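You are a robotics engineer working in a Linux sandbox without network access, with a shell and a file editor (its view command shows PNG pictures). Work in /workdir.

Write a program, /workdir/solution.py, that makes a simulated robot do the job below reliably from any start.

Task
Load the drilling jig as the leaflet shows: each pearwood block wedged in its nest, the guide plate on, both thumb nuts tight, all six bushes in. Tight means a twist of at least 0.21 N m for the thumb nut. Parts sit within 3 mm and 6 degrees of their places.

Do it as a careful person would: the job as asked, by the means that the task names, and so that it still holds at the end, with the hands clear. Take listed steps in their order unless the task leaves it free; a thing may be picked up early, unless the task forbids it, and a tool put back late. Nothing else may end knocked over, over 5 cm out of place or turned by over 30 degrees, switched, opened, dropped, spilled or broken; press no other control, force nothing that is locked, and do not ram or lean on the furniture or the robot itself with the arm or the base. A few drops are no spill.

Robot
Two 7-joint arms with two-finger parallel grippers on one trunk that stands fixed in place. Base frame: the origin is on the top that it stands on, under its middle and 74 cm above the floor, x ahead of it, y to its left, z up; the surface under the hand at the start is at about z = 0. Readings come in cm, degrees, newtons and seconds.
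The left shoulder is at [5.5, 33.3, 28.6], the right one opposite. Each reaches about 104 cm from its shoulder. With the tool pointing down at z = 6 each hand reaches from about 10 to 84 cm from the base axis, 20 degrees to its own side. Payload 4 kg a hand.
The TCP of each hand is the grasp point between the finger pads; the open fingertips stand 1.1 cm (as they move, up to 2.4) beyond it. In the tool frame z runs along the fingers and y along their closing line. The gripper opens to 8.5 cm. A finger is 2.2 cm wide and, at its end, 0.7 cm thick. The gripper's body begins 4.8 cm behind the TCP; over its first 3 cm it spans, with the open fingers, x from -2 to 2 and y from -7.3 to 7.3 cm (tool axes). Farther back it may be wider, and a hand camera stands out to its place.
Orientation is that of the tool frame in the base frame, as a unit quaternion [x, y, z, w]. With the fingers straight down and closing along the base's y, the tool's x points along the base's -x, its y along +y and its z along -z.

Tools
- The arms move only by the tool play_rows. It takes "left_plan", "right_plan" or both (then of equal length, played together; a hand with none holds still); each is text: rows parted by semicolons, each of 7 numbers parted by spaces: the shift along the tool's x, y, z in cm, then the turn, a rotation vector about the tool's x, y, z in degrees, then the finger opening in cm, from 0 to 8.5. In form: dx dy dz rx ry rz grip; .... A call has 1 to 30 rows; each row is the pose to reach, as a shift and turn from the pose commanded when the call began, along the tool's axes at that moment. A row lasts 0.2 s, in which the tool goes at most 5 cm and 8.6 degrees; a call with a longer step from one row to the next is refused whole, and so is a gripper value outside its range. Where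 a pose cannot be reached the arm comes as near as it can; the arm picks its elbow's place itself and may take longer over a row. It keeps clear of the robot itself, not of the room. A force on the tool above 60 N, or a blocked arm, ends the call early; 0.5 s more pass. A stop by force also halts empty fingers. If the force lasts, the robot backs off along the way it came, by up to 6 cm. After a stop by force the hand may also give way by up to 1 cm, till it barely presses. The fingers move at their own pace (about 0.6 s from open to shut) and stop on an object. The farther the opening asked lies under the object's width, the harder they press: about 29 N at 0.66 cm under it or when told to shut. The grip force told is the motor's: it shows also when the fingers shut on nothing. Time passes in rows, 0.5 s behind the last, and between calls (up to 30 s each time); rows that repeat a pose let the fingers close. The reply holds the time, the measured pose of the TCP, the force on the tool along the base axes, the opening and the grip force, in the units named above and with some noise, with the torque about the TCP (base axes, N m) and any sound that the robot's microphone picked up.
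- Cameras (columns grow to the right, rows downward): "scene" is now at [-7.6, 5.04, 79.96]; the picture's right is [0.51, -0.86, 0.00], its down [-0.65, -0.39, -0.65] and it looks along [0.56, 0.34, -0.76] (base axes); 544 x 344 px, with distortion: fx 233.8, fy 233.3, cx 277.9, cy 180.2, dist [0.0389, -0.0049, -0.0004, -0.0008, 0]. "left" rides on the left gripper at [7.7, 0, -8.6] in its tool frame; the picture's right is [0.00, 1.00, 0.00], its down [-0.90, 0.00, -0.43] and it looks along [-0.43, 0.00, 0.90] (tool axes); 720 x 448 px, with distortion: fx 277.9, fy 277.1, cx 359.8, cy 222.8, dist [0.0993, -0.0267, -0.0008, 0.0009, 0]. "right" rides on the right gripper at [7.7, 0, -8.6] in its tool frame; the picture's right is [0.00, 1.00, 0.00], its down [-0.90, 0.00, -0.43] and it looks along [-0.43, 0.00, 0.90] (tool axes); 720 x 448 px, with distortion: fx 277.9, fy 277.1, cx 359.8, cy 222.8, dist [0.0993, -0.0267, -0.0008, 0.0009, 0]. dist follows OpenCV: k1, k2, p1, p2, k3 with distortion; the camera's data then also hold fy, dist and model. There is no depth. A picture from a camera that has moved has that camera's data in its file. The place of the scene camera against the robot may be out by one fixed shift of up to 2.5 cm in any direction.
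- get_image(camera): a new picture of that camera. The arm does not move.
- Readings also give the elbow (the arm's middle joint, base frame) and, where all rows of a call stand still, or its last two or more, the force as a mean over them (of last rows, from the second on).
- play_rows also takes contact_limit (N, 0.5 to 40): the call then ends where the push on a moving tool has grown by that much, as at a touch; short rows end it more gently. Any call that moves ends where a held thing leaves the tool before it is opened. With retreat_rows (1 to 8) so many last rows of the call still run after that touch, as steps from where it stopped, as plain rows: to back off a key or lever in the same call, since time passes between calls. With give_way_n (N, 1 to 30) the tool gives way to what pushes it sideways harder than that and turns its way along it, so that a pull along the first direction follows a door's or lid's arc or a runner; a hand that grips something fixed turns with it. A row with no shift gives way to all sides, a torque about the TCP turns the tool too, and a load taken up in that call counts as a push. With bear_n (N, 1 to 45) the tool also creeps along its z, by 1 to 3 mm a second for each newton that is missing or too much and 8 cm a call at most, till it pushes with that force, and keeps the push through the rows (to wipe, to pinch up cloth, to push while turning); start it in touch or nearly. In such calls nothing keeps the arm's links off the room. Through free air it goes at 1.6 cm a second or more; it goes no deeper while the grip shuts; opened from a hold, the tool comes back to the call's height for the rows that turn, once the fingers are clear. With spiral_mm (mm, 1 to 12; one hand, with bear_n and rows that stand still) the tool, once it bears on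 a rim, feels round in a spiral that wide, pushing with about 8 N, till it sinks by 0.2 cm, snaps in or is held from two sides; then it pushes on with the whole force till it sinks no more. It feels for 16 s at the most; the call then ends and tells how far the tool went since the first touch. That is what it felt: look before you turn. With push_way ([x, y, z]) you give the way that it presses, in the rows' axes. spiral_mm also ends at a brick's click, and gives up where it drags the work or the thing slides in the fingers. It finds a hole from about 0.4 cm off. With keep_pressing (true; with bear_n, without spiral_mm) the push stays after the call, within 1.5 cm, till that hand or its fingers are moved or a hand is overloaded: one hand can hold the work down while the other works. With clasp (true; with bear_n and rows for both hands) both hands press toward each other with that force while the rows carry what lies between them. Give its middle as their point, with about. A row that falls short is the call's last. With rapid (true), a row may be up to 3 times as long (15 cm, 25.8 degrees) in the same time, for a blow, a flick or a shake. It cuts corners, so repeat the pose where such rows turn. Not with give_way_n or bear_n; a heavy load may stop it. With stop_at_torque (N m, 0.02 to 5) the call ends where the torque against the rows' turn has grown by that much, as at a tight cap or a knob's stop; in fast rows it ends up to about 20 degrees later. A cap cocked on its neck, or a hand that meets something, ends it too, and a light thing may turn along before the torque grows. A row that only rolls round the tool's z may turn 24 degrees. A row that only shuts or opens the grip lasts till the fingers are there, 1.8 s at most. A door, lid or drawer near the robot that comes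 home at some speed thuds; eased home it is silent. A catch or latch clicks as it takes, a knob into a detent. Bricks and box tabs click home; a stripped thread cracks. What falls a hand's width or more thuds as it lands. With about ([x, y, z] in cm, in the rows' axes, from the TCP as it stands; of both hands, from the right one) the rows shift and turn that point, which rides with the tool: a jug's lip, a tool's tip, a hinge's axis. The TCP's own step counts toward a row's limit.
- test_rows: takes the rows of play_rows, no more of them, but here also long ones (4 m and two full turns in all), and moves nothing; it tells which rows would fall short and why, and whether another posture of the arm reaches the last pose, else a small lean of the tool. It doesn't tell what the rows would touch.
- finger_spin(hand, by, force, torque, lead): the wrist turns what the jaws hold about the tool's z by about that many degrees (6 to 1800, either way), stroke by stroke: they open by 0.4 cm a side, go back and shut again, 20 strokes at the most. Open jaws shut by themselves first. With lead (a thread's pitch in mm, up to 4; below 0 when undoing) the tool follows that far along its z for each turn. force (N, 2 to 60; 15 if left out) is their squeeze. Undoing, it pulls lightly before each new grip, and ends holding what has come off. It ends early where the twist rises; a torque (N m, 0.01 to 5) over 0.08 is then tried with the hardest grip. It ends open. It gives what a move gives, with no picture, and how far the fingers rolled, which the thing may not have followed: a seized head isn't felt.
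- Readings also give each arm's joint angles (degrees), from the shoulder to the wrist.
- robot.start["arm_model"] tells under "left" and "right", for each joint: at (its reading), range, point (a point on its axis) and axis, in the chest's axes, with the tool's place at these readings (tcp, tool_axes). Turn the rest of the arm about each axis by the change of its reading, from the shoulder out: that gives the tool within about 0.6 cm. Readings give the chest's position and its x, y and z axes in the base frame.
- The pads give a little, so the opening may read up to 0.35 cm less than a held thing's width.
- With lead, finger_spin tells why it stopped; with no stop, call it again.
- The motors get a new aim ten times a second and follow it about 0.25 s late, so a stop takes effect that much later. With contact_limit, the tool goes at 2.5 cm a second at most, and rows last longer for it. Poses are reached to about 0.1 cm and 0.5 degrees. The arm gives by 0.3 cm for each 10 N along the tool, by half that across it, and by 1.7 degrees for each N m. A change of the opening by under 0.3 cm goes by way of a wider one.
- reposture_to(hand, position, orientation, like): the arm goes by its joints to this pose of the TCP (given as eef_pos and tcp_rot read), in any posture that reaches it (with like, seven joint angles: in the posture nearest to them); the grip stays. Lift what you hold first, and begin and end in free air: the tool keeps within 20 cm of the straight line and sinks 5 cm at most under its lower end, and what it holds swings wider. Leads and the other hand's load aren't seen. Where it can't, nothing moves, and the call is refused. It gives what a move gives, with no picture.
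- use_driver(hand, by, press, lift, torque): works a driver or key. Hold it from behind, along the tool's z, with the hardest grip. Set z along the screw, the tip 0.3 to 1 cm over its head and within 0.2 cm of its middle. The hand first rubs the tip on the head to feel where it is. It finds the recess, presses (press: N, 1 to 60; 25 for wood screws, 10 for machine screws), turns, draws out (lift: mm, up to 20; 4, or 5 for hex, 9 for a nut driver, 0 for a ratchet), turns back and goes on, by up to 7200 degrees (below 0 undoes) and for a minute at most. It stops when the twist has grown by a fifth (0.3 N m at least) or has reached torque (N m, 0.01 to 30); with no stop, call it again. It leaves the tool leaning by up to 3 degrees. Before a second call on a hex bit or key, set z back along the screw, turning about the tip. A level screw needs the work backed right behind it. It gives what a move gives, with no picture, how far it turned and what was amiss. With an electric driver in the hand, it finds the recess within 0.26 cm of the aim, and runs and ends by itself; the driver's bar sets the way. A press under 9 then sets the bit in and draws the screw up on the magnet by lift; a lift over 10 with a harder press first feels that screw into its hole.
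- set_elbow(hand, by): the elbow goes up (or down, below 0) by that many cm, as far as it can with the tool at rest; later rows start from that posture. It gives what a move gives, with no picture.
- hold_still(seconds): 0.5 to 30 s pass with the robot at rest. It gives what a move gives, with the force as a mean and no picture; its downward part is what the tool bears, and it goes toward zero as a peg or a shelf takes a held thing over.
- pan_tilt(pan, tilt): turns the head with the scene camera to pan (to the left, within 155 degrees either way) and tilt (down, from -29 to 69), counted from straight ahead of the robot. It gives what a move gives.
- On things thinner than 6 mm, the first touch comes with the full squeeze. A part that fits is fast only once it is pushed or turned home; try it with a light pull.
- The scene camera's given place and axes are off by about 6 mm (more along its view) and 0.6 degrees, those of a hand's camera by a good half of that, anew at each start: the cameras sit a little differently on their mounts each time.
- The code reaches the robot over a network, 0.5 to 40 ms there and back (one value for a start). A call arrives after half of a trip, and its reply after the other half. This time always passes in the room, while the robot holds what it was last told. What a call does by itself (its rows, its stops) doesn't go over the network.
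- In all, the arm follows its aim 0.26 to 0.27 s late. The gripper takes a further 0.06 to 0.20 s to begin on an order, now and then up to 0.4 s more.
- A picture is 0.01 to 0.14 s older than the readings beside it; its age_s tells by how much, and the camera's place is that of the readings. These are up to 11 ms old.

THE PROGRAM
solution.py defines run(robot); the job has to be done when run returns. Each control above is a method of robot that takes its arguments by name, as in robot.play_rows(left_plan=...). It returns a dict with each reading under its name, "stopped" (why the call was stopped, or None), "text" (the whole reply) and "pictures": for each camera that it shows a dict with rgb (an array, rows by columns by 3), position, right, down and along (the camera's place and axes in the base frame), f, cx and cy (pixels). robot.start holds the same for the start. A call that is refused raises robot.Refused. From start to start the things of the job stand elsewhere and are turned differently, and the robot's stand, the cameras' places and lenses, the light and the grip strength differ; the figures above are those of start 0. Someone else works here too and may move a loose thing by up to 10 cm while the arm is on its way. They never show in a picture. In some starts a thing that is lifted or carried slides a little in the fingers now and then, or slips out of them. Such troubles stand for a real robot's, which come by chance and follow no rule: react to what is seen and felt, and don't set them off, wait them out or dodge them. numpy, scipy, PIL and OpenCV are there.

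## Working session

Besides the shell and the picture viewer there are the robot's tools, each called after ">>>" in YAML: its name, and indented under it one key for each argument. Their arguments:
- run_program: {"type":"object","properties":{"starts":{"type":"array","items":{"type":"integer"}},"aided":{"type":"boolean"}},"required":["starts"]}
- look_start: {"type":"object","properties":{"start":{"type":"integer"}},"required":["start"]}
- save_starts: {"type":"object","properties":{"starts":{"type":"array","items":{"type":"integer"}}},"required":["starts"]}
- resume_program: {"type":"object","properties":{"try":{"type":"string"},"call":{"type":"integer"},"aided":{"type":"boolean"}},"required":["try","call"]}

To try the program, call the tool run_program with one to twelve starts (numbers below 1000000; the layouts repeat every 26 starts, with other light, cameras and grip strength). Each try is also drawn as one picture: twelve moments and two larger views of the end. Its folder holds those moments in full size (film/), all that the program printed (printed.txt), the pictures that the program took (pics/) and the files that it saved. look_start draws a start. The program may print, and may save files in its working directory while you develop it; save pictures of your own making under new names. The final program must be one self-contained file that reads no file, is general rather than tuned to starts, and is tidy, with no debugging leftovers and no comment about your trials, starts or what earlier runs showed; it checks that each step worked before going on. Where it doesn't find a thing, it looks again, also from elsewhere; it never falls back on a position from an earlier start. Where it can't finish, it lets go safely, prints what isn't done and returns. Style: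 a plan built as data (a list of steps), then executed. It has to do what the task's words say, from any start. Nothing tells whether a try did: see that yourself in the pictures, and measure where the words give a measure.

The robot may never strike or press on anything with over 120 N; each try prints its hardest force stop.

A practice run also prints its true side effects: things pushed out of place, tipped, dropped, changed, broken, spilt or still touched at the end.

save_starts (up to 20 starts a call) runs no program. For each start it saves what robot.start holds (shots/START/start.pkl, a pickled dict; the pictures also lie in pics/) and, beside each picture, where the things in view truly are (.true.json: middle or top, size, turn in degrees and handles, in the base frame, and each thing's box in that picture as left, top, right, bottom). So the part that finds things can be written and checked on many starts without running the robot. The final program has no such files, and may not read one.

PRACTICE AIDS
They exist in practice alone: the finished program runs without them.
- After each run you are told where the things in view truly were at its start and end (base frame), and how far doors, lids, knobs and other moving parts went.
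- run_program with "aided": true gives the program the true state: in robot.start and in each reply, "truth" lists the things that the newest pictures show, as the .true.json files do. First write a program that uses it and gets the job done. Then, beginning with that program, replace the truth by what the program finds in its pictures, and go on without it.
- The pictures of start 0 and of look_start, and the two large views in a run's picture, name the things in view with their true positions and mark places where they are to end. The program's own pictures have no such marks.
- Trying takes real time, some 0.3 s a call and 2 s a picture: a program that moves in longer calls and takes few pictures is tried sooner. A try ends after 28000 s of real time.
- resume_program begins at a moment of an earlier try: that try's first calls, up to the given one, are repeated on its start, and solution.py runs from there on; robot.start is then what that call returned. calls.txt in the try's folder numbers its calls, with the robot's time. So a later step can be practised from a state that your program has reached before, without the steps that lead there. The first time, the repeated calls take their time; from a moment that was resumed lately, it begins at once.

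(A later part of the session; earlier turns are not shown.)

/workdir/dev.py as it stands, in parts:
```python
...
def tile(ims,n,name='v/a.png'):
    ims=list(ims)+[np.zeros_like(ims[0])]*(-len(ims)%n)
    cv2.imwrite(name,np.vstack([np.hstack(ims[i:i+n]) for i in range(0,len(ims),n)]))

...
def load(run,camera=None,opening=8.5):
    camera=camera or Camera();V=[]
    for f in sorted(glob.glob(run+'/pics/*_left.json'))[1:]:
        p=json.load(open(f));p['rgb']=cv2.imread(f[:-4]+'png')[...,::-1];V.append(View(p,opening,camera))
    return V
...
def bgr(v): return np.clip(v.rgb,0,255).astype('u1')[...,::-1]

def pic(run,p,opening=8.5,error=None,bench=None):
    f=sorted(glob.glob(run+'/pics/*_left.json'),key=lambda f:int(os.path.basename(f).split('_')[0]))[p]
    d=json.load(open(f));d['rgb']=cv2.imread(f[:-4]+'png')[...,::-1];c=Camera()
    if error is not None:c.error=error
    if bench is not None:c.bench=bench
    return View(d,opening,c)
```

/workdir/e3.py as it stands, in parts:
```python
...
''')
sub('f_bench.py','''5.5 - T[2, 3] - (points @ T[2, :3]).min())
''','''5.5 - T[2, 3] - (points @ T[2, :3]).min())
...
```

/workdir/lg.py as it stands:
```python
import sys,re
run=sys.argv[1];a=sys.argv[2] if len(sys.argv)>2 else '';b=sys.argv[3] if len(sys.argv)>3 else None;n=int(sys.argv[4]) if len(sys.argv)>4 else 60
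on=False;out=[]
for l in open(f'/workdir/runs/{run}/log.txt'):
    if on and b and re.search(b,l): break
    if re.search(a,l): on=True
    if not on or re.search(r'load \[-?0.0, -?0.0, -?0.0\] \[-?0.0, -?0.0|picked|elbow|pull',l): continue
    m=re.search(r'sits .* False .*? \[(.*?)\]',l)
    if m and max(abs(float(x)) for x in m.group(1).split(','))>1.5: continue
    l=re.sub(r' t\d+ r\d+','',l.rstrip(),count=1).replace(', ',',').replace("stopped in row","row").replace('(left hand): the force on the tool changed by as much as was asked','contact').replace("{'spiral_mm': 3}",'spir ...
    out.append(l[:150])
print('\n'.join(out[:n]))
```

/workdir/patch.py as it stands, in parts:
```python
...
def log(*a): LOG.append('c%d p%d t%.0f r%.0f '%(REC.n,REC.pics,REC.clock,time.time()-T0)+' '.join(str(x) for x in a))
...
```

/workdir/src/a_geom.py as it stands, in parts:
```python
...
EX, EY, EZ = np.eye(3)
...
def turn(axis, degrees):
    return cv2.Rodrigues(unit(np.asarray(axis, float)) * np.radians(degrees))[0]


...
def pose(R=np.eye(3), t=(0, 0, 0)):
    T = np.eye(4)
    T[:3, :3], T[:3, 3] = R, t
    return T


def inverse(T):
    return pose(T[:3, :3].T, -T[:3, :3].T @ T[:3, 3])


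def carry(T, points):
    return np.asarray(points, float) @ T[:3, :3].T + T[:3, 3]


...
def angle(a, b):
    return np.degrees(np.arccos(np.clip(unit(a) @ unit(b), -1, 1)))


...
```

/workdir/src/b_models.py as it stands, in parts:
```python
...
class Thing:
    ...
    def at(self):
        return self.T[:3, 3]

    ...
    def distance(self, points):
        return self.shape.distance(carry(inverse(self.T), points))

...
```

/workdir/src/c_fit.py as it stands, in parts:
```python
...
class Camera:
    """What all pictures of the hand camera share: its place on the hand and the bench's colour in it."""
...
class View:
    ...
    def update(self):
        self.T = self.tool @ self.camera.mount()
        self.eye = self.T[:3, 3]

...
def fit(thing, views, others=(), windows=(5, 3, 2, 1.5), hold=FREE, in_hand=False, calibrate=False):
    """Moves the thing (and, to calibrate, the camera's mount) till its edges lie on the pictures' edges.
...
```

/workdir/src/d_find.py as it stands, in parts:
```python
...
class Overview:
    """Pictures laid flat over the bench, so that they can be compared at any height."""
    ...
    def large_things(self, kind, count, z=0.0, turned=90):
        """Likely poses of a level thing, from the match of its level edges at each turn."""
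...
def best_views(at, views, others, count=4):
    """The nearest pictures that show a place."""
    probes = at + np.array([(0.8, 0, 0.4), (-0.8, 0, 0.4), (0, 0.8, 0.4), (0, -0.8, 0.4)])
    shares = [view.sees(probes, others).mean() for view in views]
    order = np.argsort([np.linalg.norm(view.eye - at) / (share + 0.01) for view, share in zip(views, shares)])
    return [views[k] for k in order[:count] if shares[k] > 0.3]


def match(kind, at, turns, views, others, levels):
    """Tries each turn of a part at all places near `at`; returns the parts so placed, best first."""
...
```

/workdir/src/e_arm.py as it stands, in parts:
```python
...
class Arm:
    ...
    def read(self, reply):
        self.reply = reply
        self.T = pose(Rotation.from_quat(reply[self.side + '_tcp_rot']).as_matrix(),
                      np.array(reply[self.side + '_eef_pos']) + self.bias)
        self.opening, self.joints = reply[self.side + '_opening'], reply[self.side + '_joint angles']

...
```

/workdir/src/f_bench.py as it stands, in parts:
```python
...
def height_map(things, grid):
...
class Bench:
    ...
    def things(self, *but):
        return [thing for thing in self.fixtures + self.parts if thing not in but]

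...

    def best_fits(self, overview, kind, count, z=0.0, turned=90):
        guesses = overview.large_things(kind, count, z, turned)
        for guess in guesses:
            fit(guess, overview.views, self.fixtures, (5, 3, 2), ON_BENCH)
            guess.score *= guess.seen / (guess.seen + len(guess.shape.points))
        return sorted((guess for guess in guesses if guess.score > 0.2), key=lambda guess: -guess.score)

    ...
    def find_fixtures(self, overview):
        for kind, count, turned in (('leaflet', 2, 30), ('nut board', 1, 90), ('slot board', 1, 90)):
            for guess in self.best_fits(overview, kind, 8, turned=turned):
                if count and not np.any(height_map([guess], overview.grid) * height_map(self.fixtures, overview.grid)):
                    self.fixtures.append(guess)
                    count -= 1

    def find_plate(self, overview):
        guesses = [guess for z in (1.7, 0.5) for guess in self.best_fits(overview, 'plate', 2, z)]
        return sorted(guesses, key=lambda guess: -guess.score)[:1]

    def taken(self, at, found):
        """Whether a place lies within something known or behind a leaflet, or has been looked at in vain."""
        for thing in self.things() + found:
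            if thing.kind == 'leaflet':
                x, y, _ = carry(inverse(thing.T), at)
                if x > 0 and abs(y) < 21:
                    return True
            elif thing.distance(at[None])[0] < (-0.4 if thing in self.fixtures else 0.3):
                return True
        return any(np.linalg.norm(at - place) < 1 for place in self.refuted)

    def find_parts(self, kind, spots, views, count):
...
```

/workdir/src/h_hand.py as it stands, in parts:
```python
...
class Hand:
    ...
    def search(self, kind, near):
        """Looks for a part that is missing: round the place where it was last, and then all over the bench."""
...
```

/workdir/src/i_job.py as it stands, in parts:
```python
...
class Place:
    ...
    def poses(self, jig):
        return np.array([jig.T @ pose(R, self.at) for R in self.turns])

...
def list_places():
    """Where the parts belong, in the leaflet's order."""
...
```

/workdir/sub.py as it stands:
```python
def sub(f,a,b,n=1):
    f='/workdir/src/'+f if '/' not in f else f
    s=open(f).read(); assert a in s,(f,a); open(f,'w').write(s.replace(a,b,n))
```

```bash
cd /workdir; cat > t17.py <<'E'
import pickle,sys,glob,re,numpy as np
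for run in sys.argv[1:]:
    try: L,H,S=pickle.load(open(run+'/rec.pkl','rb'))
    except Exception: continue
    R=[(i,n,kw,r) for i,(n,kw,r) in enumerate(L) if 'left_opening' in r]
    g0=None;carries=0;out=[]
    for k,(i,n,kw,r) in enumerate(R):
        if n!='play_rows' or 'left_plan' not in kw: continue
        grip=float(kw['left_plan'].split(';')[-1].split()[-1])
        if grip>0: g0=None;continue
        if g0 is None and r['left_opening']>.5: g0=r;carries+=1;continue
        if g0 is not None and r['left_opening']<.5:
            p=R[k-1][3]
            out.append('c%d w%.1f t %.1f-%.1f moved %s..%s'%(i+1,g0['left_opening'],p['clock']-g0['clock'],r['clock']-g0['clock'],np.round(np.subtract(p['left_eef_pos'],g0['left_eef_pos']),0).tolist(),np.round(np.subtract(r['left_eef_pos'],g0['left_eef_pos']),0).tolist()));g0=None
    print(run,carries,out)
E
python3 t17.py runs/01[2-7]_*
```

```text
runs/012_start0 15 []
runs/012_start1 12 []
runs/012_start2 15 []
runs/012_start8 13 ['c250 w2.6 t 0.0-1.5 moved [0.0, 0.0, 0.0]..[-0.0, 0.0, 3.0]']
runs/013_start0 28 []
runs/013_start12 15 ['c663 w1.6 t 1.5-2.9 moved [-0.0, 0.0, 3.0]..[-0.0, -0.0, 10.0]']
runs/013_start14 28 ['c581 w2.8 t 4.4-6.5 moved [23.0, -8.0, 4.0]..[23.0, -8.0, -0.0]', 'c789 w1.6 t 1.5-2.9 moved [-0.0, -0.0, 3.0]..[-0.0, -0.0, 10.0]']
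runs/013_start3 38 ['c133 w2.6 t 2.7-4.9 moved [0.0, 0.0, 10.0]..[7.0, -21.0, 10.0]', 'c195 w4.5 t 1.7-3.6 moved [0.0, 0.0, 2.0]..[0.0, 0.0, 10.0]', 'c1864 w3.0 t 8.1-9.2 moved [3.0, 20.0, 7.0]..[3.0, 20.0, 6.0]']
runs/016_start0 16 []
runs/016_start1 29 []
runs/016_start13 28 ['c552 w3.8 t 0.0-2.4 moved [0.0, 0.0, 0.0]..[-0.0, -0.0, 2.0]']
runs/016_start19 30 []
runs/017_start11 77 ['c530 w3.8 t 1.6-3.5 moved [-0.0, 0.0, 3.0]..[2.0, 0.0, 8.0]', 'c759 w2.6 t 0.0-1.5 moved [0.0, 0.0, 0.0]..[0.0, -0.0, 2.0]', 'c2739 w1.6 t 3.6-6.0 moved [0.0, -8.0, 6.0]..[0.0, -8.0, 1.0]', 'c3436 w3.0 t 2.6-5.4 moved [0.0, -0.0, 5.0]..[0.0, 3.0, 6.0]']
runs/017_start15 2 []
runs/017_start16 31 ['c961 w1.6 t 1.5-2.7 moved [0.0, -0.0, 2.0]..[-0.0, -0.0, 9.0]']
runs/017_start2 11 []
runs/017_start21 11 []
runs/017_start4 13 []
runs/017_start5 10 []
runs/017_start8 8 ['c215 w4.5 t 0.0-2.4 moved [0.0, 0.0, 0.0]..[0.0, -0.0, 2.0]']
```

```bash
cd /workdir; cat > t18.py <<'E'
from dev import *
CASES=[('017_start2',108),('017_start5',94),('017_start4',160),('017_start21',98),('017_start11',106),('017_start16',110),('016_start13',112)]
def case(run,p,n=5):
    run='runs/'+run;L,H,S=pickle.load(open(run+'/rec.pkl','rb'))
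    cam=Camera();cam.error,cam.bench=H[0][4],H[0][5]
    V=[pic(run,p+1+k) for k in range(n)]
    for v in V: v.camera=cam;v.update()
    G=[l for l in L if l[0]=='get_image'];tr=[t for k in range(n) for t in G[p+k][2]['truth']]
    b=Bench(np.array([*S['arm_model']['left']['point'][0][:2],0.]))
    import re
    for l in open(run+'/log.txt').read().split('== block 1')[0].split('\n'):
        m=re.search(r'mount .* jig \[(.*)\] (.*)',l)
        if m: b.jig=Thing('jig',pose(turn(EZ,float(m.group(2))),eval(m.group(1))));b.fixtures.append(b.jig)
        m=re.search(r'  (leaflet|nut board|slot board|stand) \[(.*?)\]',l)
        if m: b.fixtures.append(Thing(m.group(1),pose(t=eval(m.group(2)))))
    for pl in list_places()[:8]:
        t=Thing(pl.kind,pl.poses(b.jig)[0]);t.place=pl;b.parts.append(t)
    return b,V,tr
if __name__=='__main__':
    ims=[]
    for run,p in CASES[:4]:
        b,V,tr=case(run,p);t=[t for t in tr if t['name']=='guide plate'][-1];print(run,t)
        ims+=[cv2.resize(bgr(V[k]),(540,336)) for k in (0,2,4)]
    tile(ims,3)
E
python3 t18.py
```

```text
017_start2 {'name': 'guide plate', 'centre': [22.7, 46.0, 1.7], 'size': [31.6, 3.8, 1.0], 'yaw': -89.0, 'tilt': 0, 'foot_top_z': [1.2, 2.2]}
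017_start5 {'name': 'guide plate', 'centre': [31.1, 46.5, 7.1], 'size': [31.6, 3.8, 1.0], 'yaw': -89.0, 'tilt': 32, 'foot_top_z': [5.7, 8.6]}
017_start4 {'name': 'guide plate', 'centre': [26.5, 46.6, 1.0], 'size': [31.6, 3.8, 1.0], 'yaw': -90.0, 'tilt': 165, 'foot_top_z': [0.0, 1.9]}
017_start21 {'name': 'guide plate', 'centre': [26.6, 46.7, 1.0], 'size': [31.6, 3.8, 1.0], 'yaw': -90.0, 'tilt': 165, 'foot_top_z': [0.0, 2.0]}
```

View /workdir/v/a.png

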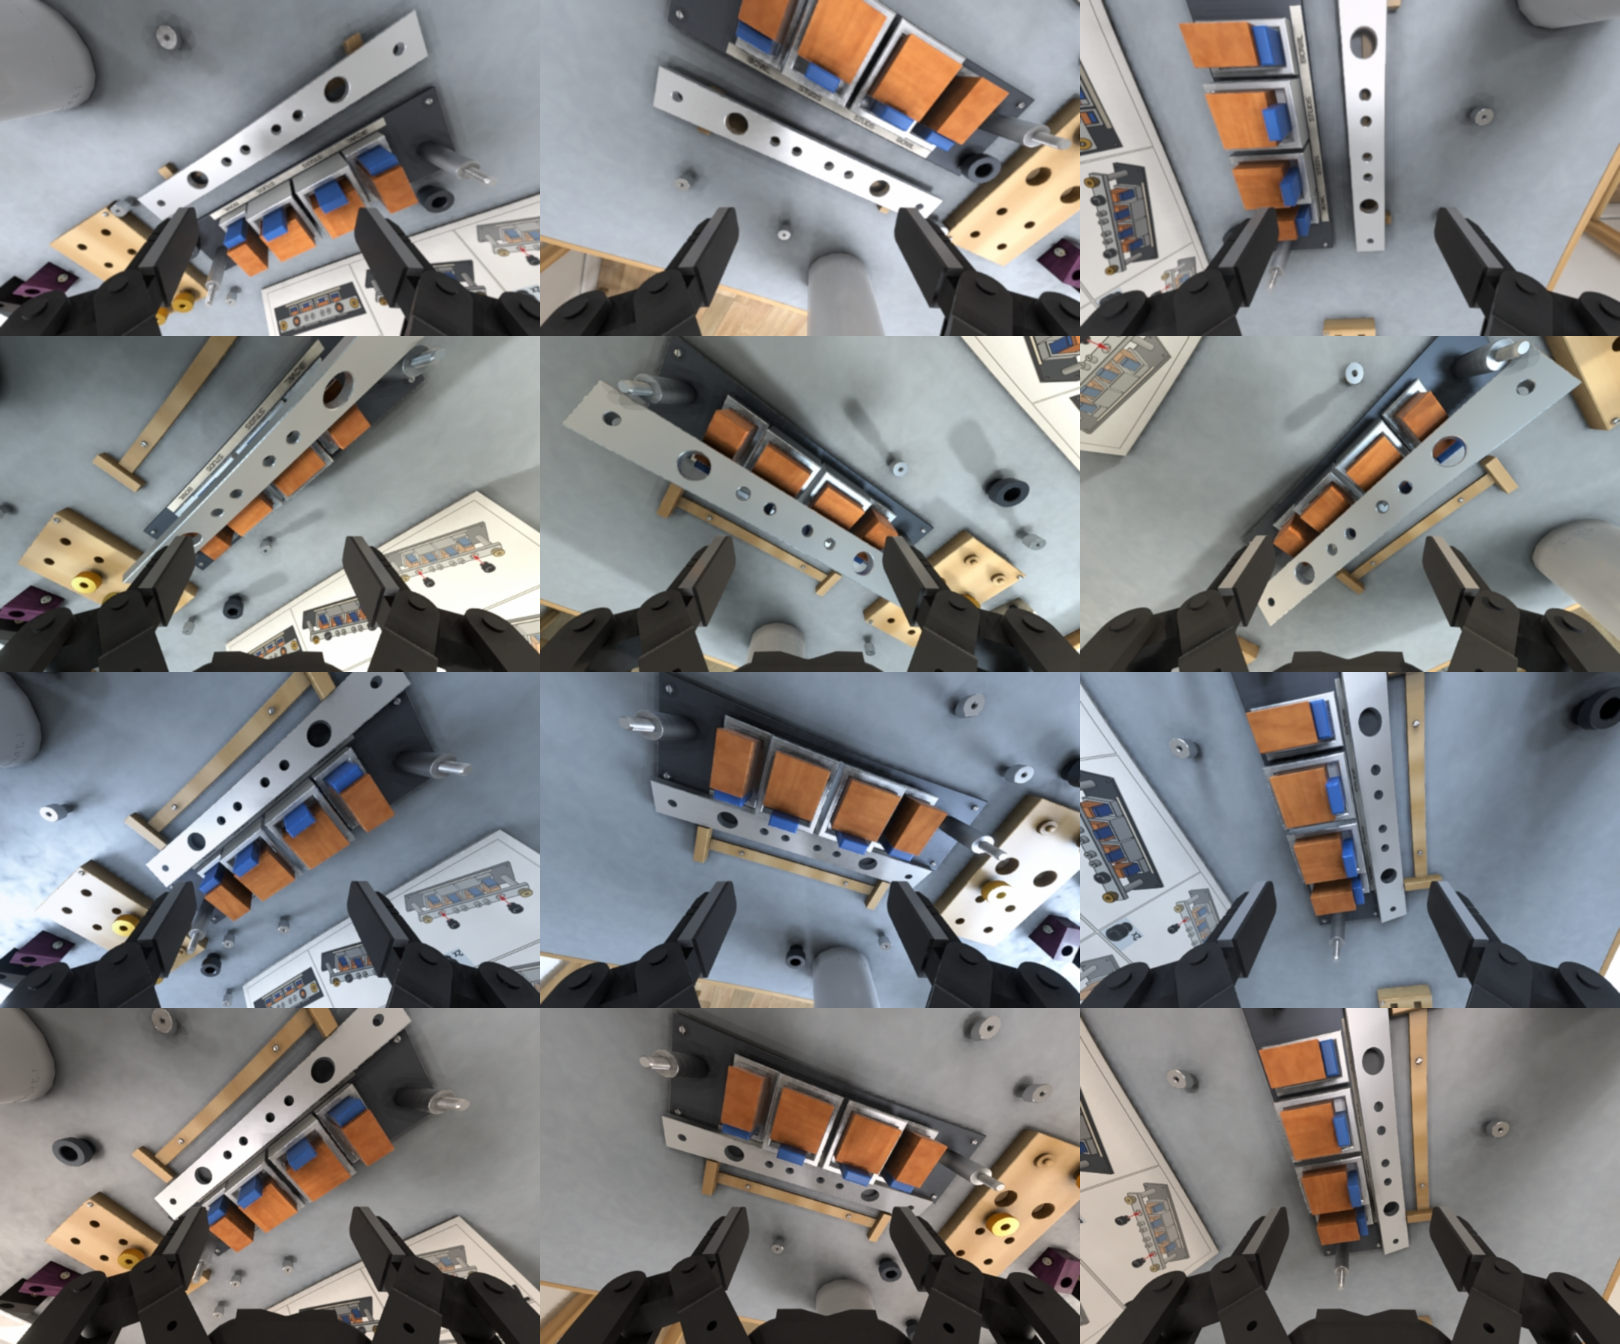

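```bash
cd /workdir; cat > /tmp/e.py <<'E'
from sub import sub
sub('f_bench.py','''        for kind, count, turned in (('leaflet', 2, 30), ('nut board', 1, 90), ('slot board', 1, 90)):
            for guess in self.best_fits(overview, kind, 8, turned=turned):
                if count and not np.any(height_map([guess], overview.grid) * height_map(self.fixtures, overview.grid)):
                    self.fixtures.append(guess)
                    count -= 1

    def find_plate(self, overview):
        guesses = [guess for z in (1.7, 0.5) for guess in self.best_fits(overview, 'plate', 2, z)]
        return sorted(guesses, key=lambda guess: -guess.score)[:1]
''','''        """The kit's two boards stand near the jig, and leaflets behind it."""
        for kind, count, turned in (('nut board', 1, 90), ('slot board', 1, 90), ('leaflet', 2, 30)):
            for guess in self.best_fits(overview, kind, turned):
                x, y, _ = carry(inverse(self.jig.T), guess.at)
                apart = not np.any(height_map([guess], overview.grid) * height_map(self.fixtures, overview.grid))
                if count and apart and (x > 4 if kind == 'leaflet' else np.hypot(x, y) < 46):
                    self.fixtures.append(guess)
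                    count -= 1

    def find_plate(self, overview):
        """The plate, at any height and tilt, in a list of one; an empty list if the pictures do not show it."""
        guesses = []
        for z in (0.5, 1.7, 3, 4.5, 6, 7.5):
            for guess in overview.large_things('plate', 2, z):
                views = best_views(guess.at + EZ, overview.views, [], 6)
                for roll in (0, 30, -30) if views and not self.behind_leaflet(guess.at) else ():
                    plate = Thing('plate', guess.T @ pose(turn(EY, roll)))
                    fit(plate, views, self.fixtures, (8, 5, 3, 2, 1.5))
                    plate.score *= plate.seen / (plate.seen + len(plate.shape.points))
                    guesses.append(plate)
        return sorted((plate for plate in guesses if plate.score > 0.25), key=lambda plate: -plate.score)[:1]

    def behind_leaflet(self, at):
        spots = [carry(inverse(thing.T), at) for thing in self.fixtures if thing.kind == 'leaflet']
        return any(x > 0 and abs(y) < 21 for x, y, _ in spots)
''')
sub('f_bench.py','''    def best_fits(self, overview, kind, count, z=0.0, turned=90):
        guesses = overview.large_things(kind, count, z, turned)''','''    def best_fits(self, overview, kind, turned):
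        guesses = overview.large_things(kind, 8, turned=turned)''')
sub('f_bench.py','''        for thing in self.things() + found:
            if thing.kind == 'leaflet':
                x, y, _ = carry(inverse(thing.T), at)
                if x > 0 and abs(y) < 21:
                    return True
            elif thing.distance(at[None])[0] < (-0.4 if thing in self.fixtures else 0.3):
                return True
        return any(np.linalg.norm(at - place) < 1 for place in self.refuted)
''','''        within = any(thing.distance(at[None])[0] < (-0.4 if thing in self.fixtures else 0.3) for thing in self.things() + found)
        return within or self.behind_leaflet(at) or any(np.linalg.norm(at - place) < 1 for place in self.refuted)
''')
sub('f_bench.py','''                apart = not np.any(height_map([guess], overview.grid) * height_map(self.fixtures, overview.grid))
                if count and apart and''','''                free = not np.any(height_map([guess], overview.grid) * height_map(self.fixtures, overview.grid))
                if count and free and''')
E
PYTHONPATH=. python3 /tmp/e.py; grep -n "search plate" runs/017_start*/log.txt | cut -c1-90; cat > t19.py <<'E'
from t18 import *
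import re
for run in sorted(glob.glob('runs/01[67]_*')):
    for l in open(run+'/log.txt'):
        m=re.match(r'c\d+ p(\d+) .* search plate \[(.*)\]',l)
        if not m: continue
        near=np.array(m.group(2).split(),float)
        b,V,tr=case(run[5:],int(m.group(1)));t=[t for t in tr if t['name']=='guide plate'];t0=time.time()
        g=b.find_plate(Overview(V,near-28,near+28,[]))
        print(run,m.group(1),t and (t[-1]['centre'],t[-1]['tilt']),[(p.at.round(1).tolist(),round(angle(p.T[:3,2],EZ)),round(p.score,2)) for p in g],'%.0fs'%(time.time()-t0))
E
python3 t19.py
```

```text
runs/017_start11/log.txt:117:c533 p106 t698 r885 search plate [25.91202261 56.31537494 10.
runs/017_start11/log.txt:126:c586 p120 t760 r950 search plate [26.50489402 56.56405539 10.
runs/017_start16/log.txt:131:c563 p110 t759 r946 search plate [23.77088273 56.35470959 10.
runs/017_start2/log.txt:116:c522 p108 t702 r857 search plate [23.96483829 46.46547811 10.1
runs/017_start2/log.txt:125:c585 p122 t775 r935 search plate [33.72101475 46.01675782 10.2
runs/017_start21/log.txt:120:c520 p98 t714 r915 search plate [29.58231688 46.53485634 10.1
runs/017_start4/log.txt:141:c726 p160 t958 r1155 search plate [29.8273344  46.6047261  10.
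runs/017_start5/log.txt:112:c498 p94 t684 r857 search plate [33.75365401 46.11492007 10.26
runs/016_start13 112 ([22.1, 45.9, 1.7], 0) [([22.0, 46.0, 1.7], 1, 0.55)] 5s
runs/017_start11 106 ([23.2, 56.2, 1.7], 0) [([23.2, 56.0, 1.7], 1, 0.65)] 5s
runs/017_start11 120 ([24.4, 56.3, 1.5], 1) [([24.4, 56.1, 1.5], 1, 0.62)] 5s
runs/017_start16 110 ([21.5, 56.0, 1.7], 0) [([21.4, 56.0, 1.7], 1, 0.62)] 5s
runs/017_start2 108 ([22.7, 46.0, 1.7], 0) [([22.7, 45.9, 1.7], 1, 0.6)] 4s
runs/017_start2 122 ([31.1, 46.4, 7.1], 32) [([31.0, 46.3, 7.2], 30, 0.51)] 3s
runs/017_start21 98 ([26.6, 46.7, 1.0], 165) [([26.5, 46.6, 1.0], 17, 0.53)] 3s
runs/017_start4 160 ([26.5, 46.6, 1.0], 165) [([26.6, 46.5, 1.0], 16, 0.5)] 3s
runs/017_start5 94 ([31.1, 46.5, 7.1], 32) [([31.0, 46.5, 7.2], 31, 0.52)] 3s
```

```bash
cd /workdir; grep -h "inspect plate" runs/01[67]_*/log.txt | awk '{print $7,$11}' | tr '\n' ';'; echo; python3 lg.py 017_start11 '== small bush 1' '== large bush 1' 110 | cut -c1-125; cat runs/017_start11/printed.txt
```

```text
4 0.78;4 0.77;4 0.74;4 0.77;4 0.78;4 0.74;4 0.76;4 0.74;4 0.74;4 0.74;4 0.75;4 0.7;4 0.74;4 0.73;4 0.75;4 0.8;4 0.8;4 0.8;4 0.77;4 0.79;4 0.76;4 0.73;4 0.72;4 0.69;4 0.71;4 0.74;4 0.62;4 0.68;4 0.64;4 0.66;4 0.72;4 0.88;4 0.83;4 0.81;4 0.52;
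c825 p165 == small bush 1
c832 p167 inspect small bush 2 [38.3,53.78,1.18] 0.56 err [0.0,-0.02,0.08] tilt 3/0
c834 p167 grip small bush lean 3>0 w 1.6 2.8 held [0.0,0.0,2.69] to [33.8,60.3,7.0]
c846 p168 INJECT drop small bush [36.2,57.2,9.8] lean 2
c846 p168   ! install the small bush is not between the fingers as it should be
c847 p168 search small bush [36.23691772 57.17859368  9.81507968]
c880 p178 inspect small bush 5 [46.19,62.01,0.79] 0.32 err [0.29,0.01,-0.01] tilt 77/90
c880 p178 found [46.19,62.01,0.79]
c881 p178 == small bush 1
c898 p183 inspect small bush 5 [45.98,61.89,0.92] 0.44 err [0.08,-0.11,0.12] tilt 92/90
c900 p183 grip small bush lean 2>0 w 1.6 2.8 held [-0.6,-0.0,1.92] to [44.0,59.5,0.8]
c914 p185 let go [0.02,0.05,0.17]
c918 p185 == small bush 1
c934 p190 inspect small bush 5 [44.0,59.57,0.8] 0.38 err [-0.0,-0.13,-0.0] tilt 90/90
c936 p190   unreachable [44.3,51.0,2.7] [25.0,42.0,3.0,0.0,0.0,-89.0] left hand would fall short: row 20,21,22,23,24 (row 20:
c938 p190 grip small bush lean 0>0 w 1.6 2.8 held [-0.6,0.0,1.92] to [44.0,51.5,0.8]
c956 p192 let go [0.1,-0.03,-0.04]
c959 p192 == small bush 1
c975 p197 inspect small bush 5 [44.11,51.46,0.9] 0.32 err [0.01,-0.14,0.1] tilt 103/90
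c977 p197 grip small bush lean 3>10 w 1.6 2.8 held [-0.6,0.0,1.93] to [44.0,51.0,0.8]
c994 p199 load [-0.11,0.0,0.64] [0.0,0.0,0.0] err [0.06,-0.05,-0.39] tilt 90/77
c995 p199 let go [-0.1,0.07,-0.15]
c998 p199 == small bush 1
c1007 p201 inspect small bush 2 [42.83,67.2,1.1] 0.41 err [0.03,-0.1,0.0] tilt 0/0
c1009 p201 grip small bush lean 0>0 w 1.6 2.8 held [-0.0,0.0,2.69] to [33.8,60.3,7.0]
c1026 p203 sink [0.06,-0.01,0.83]
c1027 p203   press 6 spiral [33.82,60.25,9.7] [0.0,0.6,0.5] ): it sank and bears again,or is held from two sides; the comm []
c1029 p203 let go [0.04,0.0,-0.08]
c1038 p205 sits small bush 1 True 0.74 90 [0.06,-0.01,0.01] t1 err [0.08,-0.08,0.06] tilt 1/0
c1039 p205 == small bush 2
c1061 p210 inspect small bush 5 [25.4,41.35,0.52] 0.29 err [0.2,-0.05,-0.28] tilt 90/90
c1061 p210   ! install there is no room for the fingers round the small bush
c1061 p210 == small bush 2
c1083 p215 inspect small bush 5 [25.58,41.49,0.8] 0.29 err [0.38,0.09,-0.0] tilt 90/90
c1085 p215 grip small bush lean 40>50 w 1.6 2.3 held [0.0,0.0,2.46] to [46.0,24.0,1.1]
c1088 p216   ! pick_up the small bush has moved
c1088 p216   ! install the small bush has moved
c1089 p216 == small bush 2
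c1112 p221 inspect small bush 5 [25.3,41.33,0.8] 0.33 err [0.1,-0.07,-0.0] tilt 90/90
c1113 p221   unreachable [24.5,42.8,2.6] [77.0,31.0,3.0,-33.0,37.0,-138.0] left hand would fall short: row 19 (row 19: joint 
c1115 p221 grip small bush lean 30>60 w 1.6 2.8 held [-0.3,-0.0,2.46] to [44.0,59.5,1.1]
c1131 p223 let go [0.05,0.05,0.06]
c1135 p223 == small bush 2
c1142 p225 inspect small bush 2 [44.08,59.48,1.1] 0.44 err [0.08,-0.12,0.0] tilt 0/0
c1144 p225 grip small bush lean 0>0 w 1.6 2.8 held [0.0,0.0,2.69] to [33.8,57.8,7.0]
c1167 p227 sink [0.0,-0.01,0.73]
c1168 p227   press 6 spiral [33.87,57.65,9.72] [-1.1,-0.1,-0.3] ): it sank and bears again,or is held from two sides; the com
c1170 p227 let go [0.04,-0.1,-0.07]
c1179 p229 sits small bush 2 True 0.65 90 [0.04,-0.01,0.05] t1 err [0.05,-0.08,0.1] tilt 1/0
c1179 p229 == small bush 3
c1186 p231 inspect small bush 2 [44.63,43.36,1.1] 0.46 err [0.03,-0.14,0.0] tilt 0/0
c1188 p231 grip small bush lean 0>0 w 1.6 2.8 held [0.0,0.0,2.69] to [33.8,53.9,7.1]
c1198 p232 INJECT drop small bush [33.8,53.9,9.7] lean 0
c1198 p232   ! install the small bush is not between the fingers as it should be
c1199 p232 search small bush [33.78121406 53.87343277  9.71993111]
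c1223 p239 inspect small bush 2 [43.01,52.97,1.1] 0.4 err [0.11,-0.13,-0.0] tilt 180/180
c1223 p239 found [43.01,52.97,1.1]
c1223 p239 == small bush 3
c1231 p241 inspect small bush 2 [43.02,53.01,1.1] 0.44 err [0.12,-0.09,-0.0] tilt 180/180
c1233 p241 grip small bush lean 0>0 w 1.6 2.8 held [-0.9,0.0,1.54] to [44.0,59.5,1.1]
c1249 p243 let go [-0.04,0.04,-0.05]
c1252 p243 == small bush 3
c1259 p245 inspect small bush 2 [43.95,59.55,1.1] 0.42 err [0.05,-0.15,-0.0] tilt 180/180
c1261 p245 grip small bush lean 50>40 w 1.6 2.8 held [-0.3,0.0,1.97] to [21.0,74.5,1.4]
c1278 p247 let go [0.03,-0.03,-0.17]
c1281 p247 == small bush 3
c1297 p252 inspect small bush 5 [21.13,74.59,0.8] 0.33 err [0.03,-0.11,-0.0] tilt 90/90
c1299 p252 grip small bush lean 0>0 w 1.6 2.8 held [0.6,0.0,1.92] to [21.0,74.5,0.8]
c1314 p254 let go [-0.07,0.04,0.01]
c1318 p254 == small bush 3
c1334 p259 inspect small bush 5 [20.92,74.57,0.79] 0.35 err [0.02,-0.13,-0.01] tilt 90/90
c1336 p259 grip small bush lean 0>0 w 1.6 2.8 held [0.6,0.0,1.92] to [12.5,74.5,0.8]
c1353 p261 let go [-0.0,0.02,-0.03]
c1357 p261 == small bush 3
c1373 p266 inspect small bush 5 [12.48,74.28,0.8] 0.34 err [0.08,-0.02,-0.0] tilt 90/90
c1375 p266 grip small bush lean 50>40 w 1.6 2.8 held [-0.3,0.0,2.44] to [12.5,74.5,1.1]
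c1387 p267 INJECT drop small bush [11.7,72.7,6.6] lean 39
c1387 p267   ! install the small bush is not between the fingers as it should be
c1388 p267 search small bush [11.67070805 72.67382873  6.64888802]
c1422 p277 inspect small bush 0 [23.99,66.76,1.21] 0.14 err [-9.81,8.86,-5.79] tilt 75/0
c1485 p304 inspect small bush 5 [17.53,39.67,0.8] 0.36 err [0.03,-0.13,-0.0] tilt 90/90
c1485 p304 found [17.53,39.67,0.8]
c1487 p304 == small bush 3
c1507 p309 inspect small bush 5 [17.49,39.89,0.8] 0.29 err [-0.01,0.09,-0.0] tilt 90/90
c1509 p309 grip small bush lean 30>30 w 1.6 2.8 held [1.2,-0.0,1.66] to [46.0,24.0,0.8]
c1525 p311 let go [0.02,-0.04,0.01]
c1528 p311 == small bush 3
c1544 p316 inspect small bush 5 [46.13,23.92,0.8] 0.27 err [0.13,-0.18,-0.0] tilt 90/90
c1546 p316   unreachable [44.7,14.2,2.8] [-43.0,56.0,3.0,26.0,30.0,-40.0] left hand would fall short: row 22,23,24 (row 22: j
c1548 p316 grip small bush lean 50>40 w 1.6 2.8 held [-0.3,0.0,2.44] to [44.5,16.0,1.1]
c1571 p318 let go [-0.05,0.04,0.13]
c1575 p318 == small bush 3
c1591 p323 inspect small bush 5 [44.08,51.36,0.8] 0.34 err [0.08,-0.04,-0.0] tilt 90/90
c1592 p323   unreachable [43.7,51.9,2.7] [27.0,42.0,3.0,0.0,0.0,-81.0] left hand would fall short: row 20,21,22,23,24 (row 20
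c1594 p323 grip small bush lean 0>0 w 1.6 2.8 held [-0.6,0.0,1.92] to [44.0,59.5,0.8]
c1611 p325 let go [0.03,-0.01,-0.03]
c1615 p325 == small bush 3
c1631 p330 inspect small bush 5 [44.25,59.61,0.8] 0.39 err [0.05,-0.09,0.0] tilt 90/90
c1633 p330   unreachable [44.3,58.5,2.7] [34.0,46.0,3.0,0.0,0.0,-89.0] left hand would fall short: row 20,21,22,23,24 (row 20
c1635 p330 grip small bush lean 0>0 w 1.6 2.8 held [-0.6,0.0,1.92] to [44.0,59.0,0.8]
c1650 p332 let go [0.06,-0.02,0.02]
c1653 p332 == small bush 3
c1669 p337 inspect small bush 5 [44.15,59.05,0.8] 0.34 err [0.05,-0.15,0.0] tilt 90/90
c1671 p337 grip small bush lean 0>0 w 1.6 2.8 held [-0.6,0.0,1.92] to [44.0,51.0,0.8]
c1686 p339 let go [0.04,-0.01,-0.04]
c1689 p339 == small bush 3
c1705 p344 inspect small bush 5 [44.22,51.09,0.8] 0.36 err [0.02,-0.11,-0.0] tilt 90/90
c1707 p344 grip small bush lean 0>0 w 1.6 2.8 held [-0.6,0.0,1.92] to [44.0,51.0,0.8]
c1727 p346 let go [-0.05,0.04,-0.04]
c1731 p346 == small bush 3
guide plate: the plate is not between the fingers as it should be
guide plate: the plate is not between the fingers as it should be
thumb nut 2: the nut is not between the fingers as it should be
small bush 1: the small bush is not between the fingers as it should be
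small bush 2: there is no room for the fingers round the small bush
small bush 2: the small bush has moved
small bush 3: the small bush is not between the fingers as it should be
small bush 3: the small bush is not between the fingers as it should be
small bush 4: the small bush is not between the fingers as it should be
small bush 4: the small bush is not between the fingers as it should be
small bush 4: the small bush is not between the fingers as it should be
FAILED small bush 4 would not go
large bush 1: it stands 1.2 cm too high
large bush 2: the large bush is not between the fingers as it should be
large bush 2: there is no room for the fingers round the large bush
large bush 2: there is no room for the fingers round the large bush
large bush 2: there is no room for the fingers round the large bush
FAILED large bush 2 would not go
Stopped, since large bush 2 would not go. Not done: large bush 2, last check
calls 3538 pics 678 clock 4463 real 3942
```

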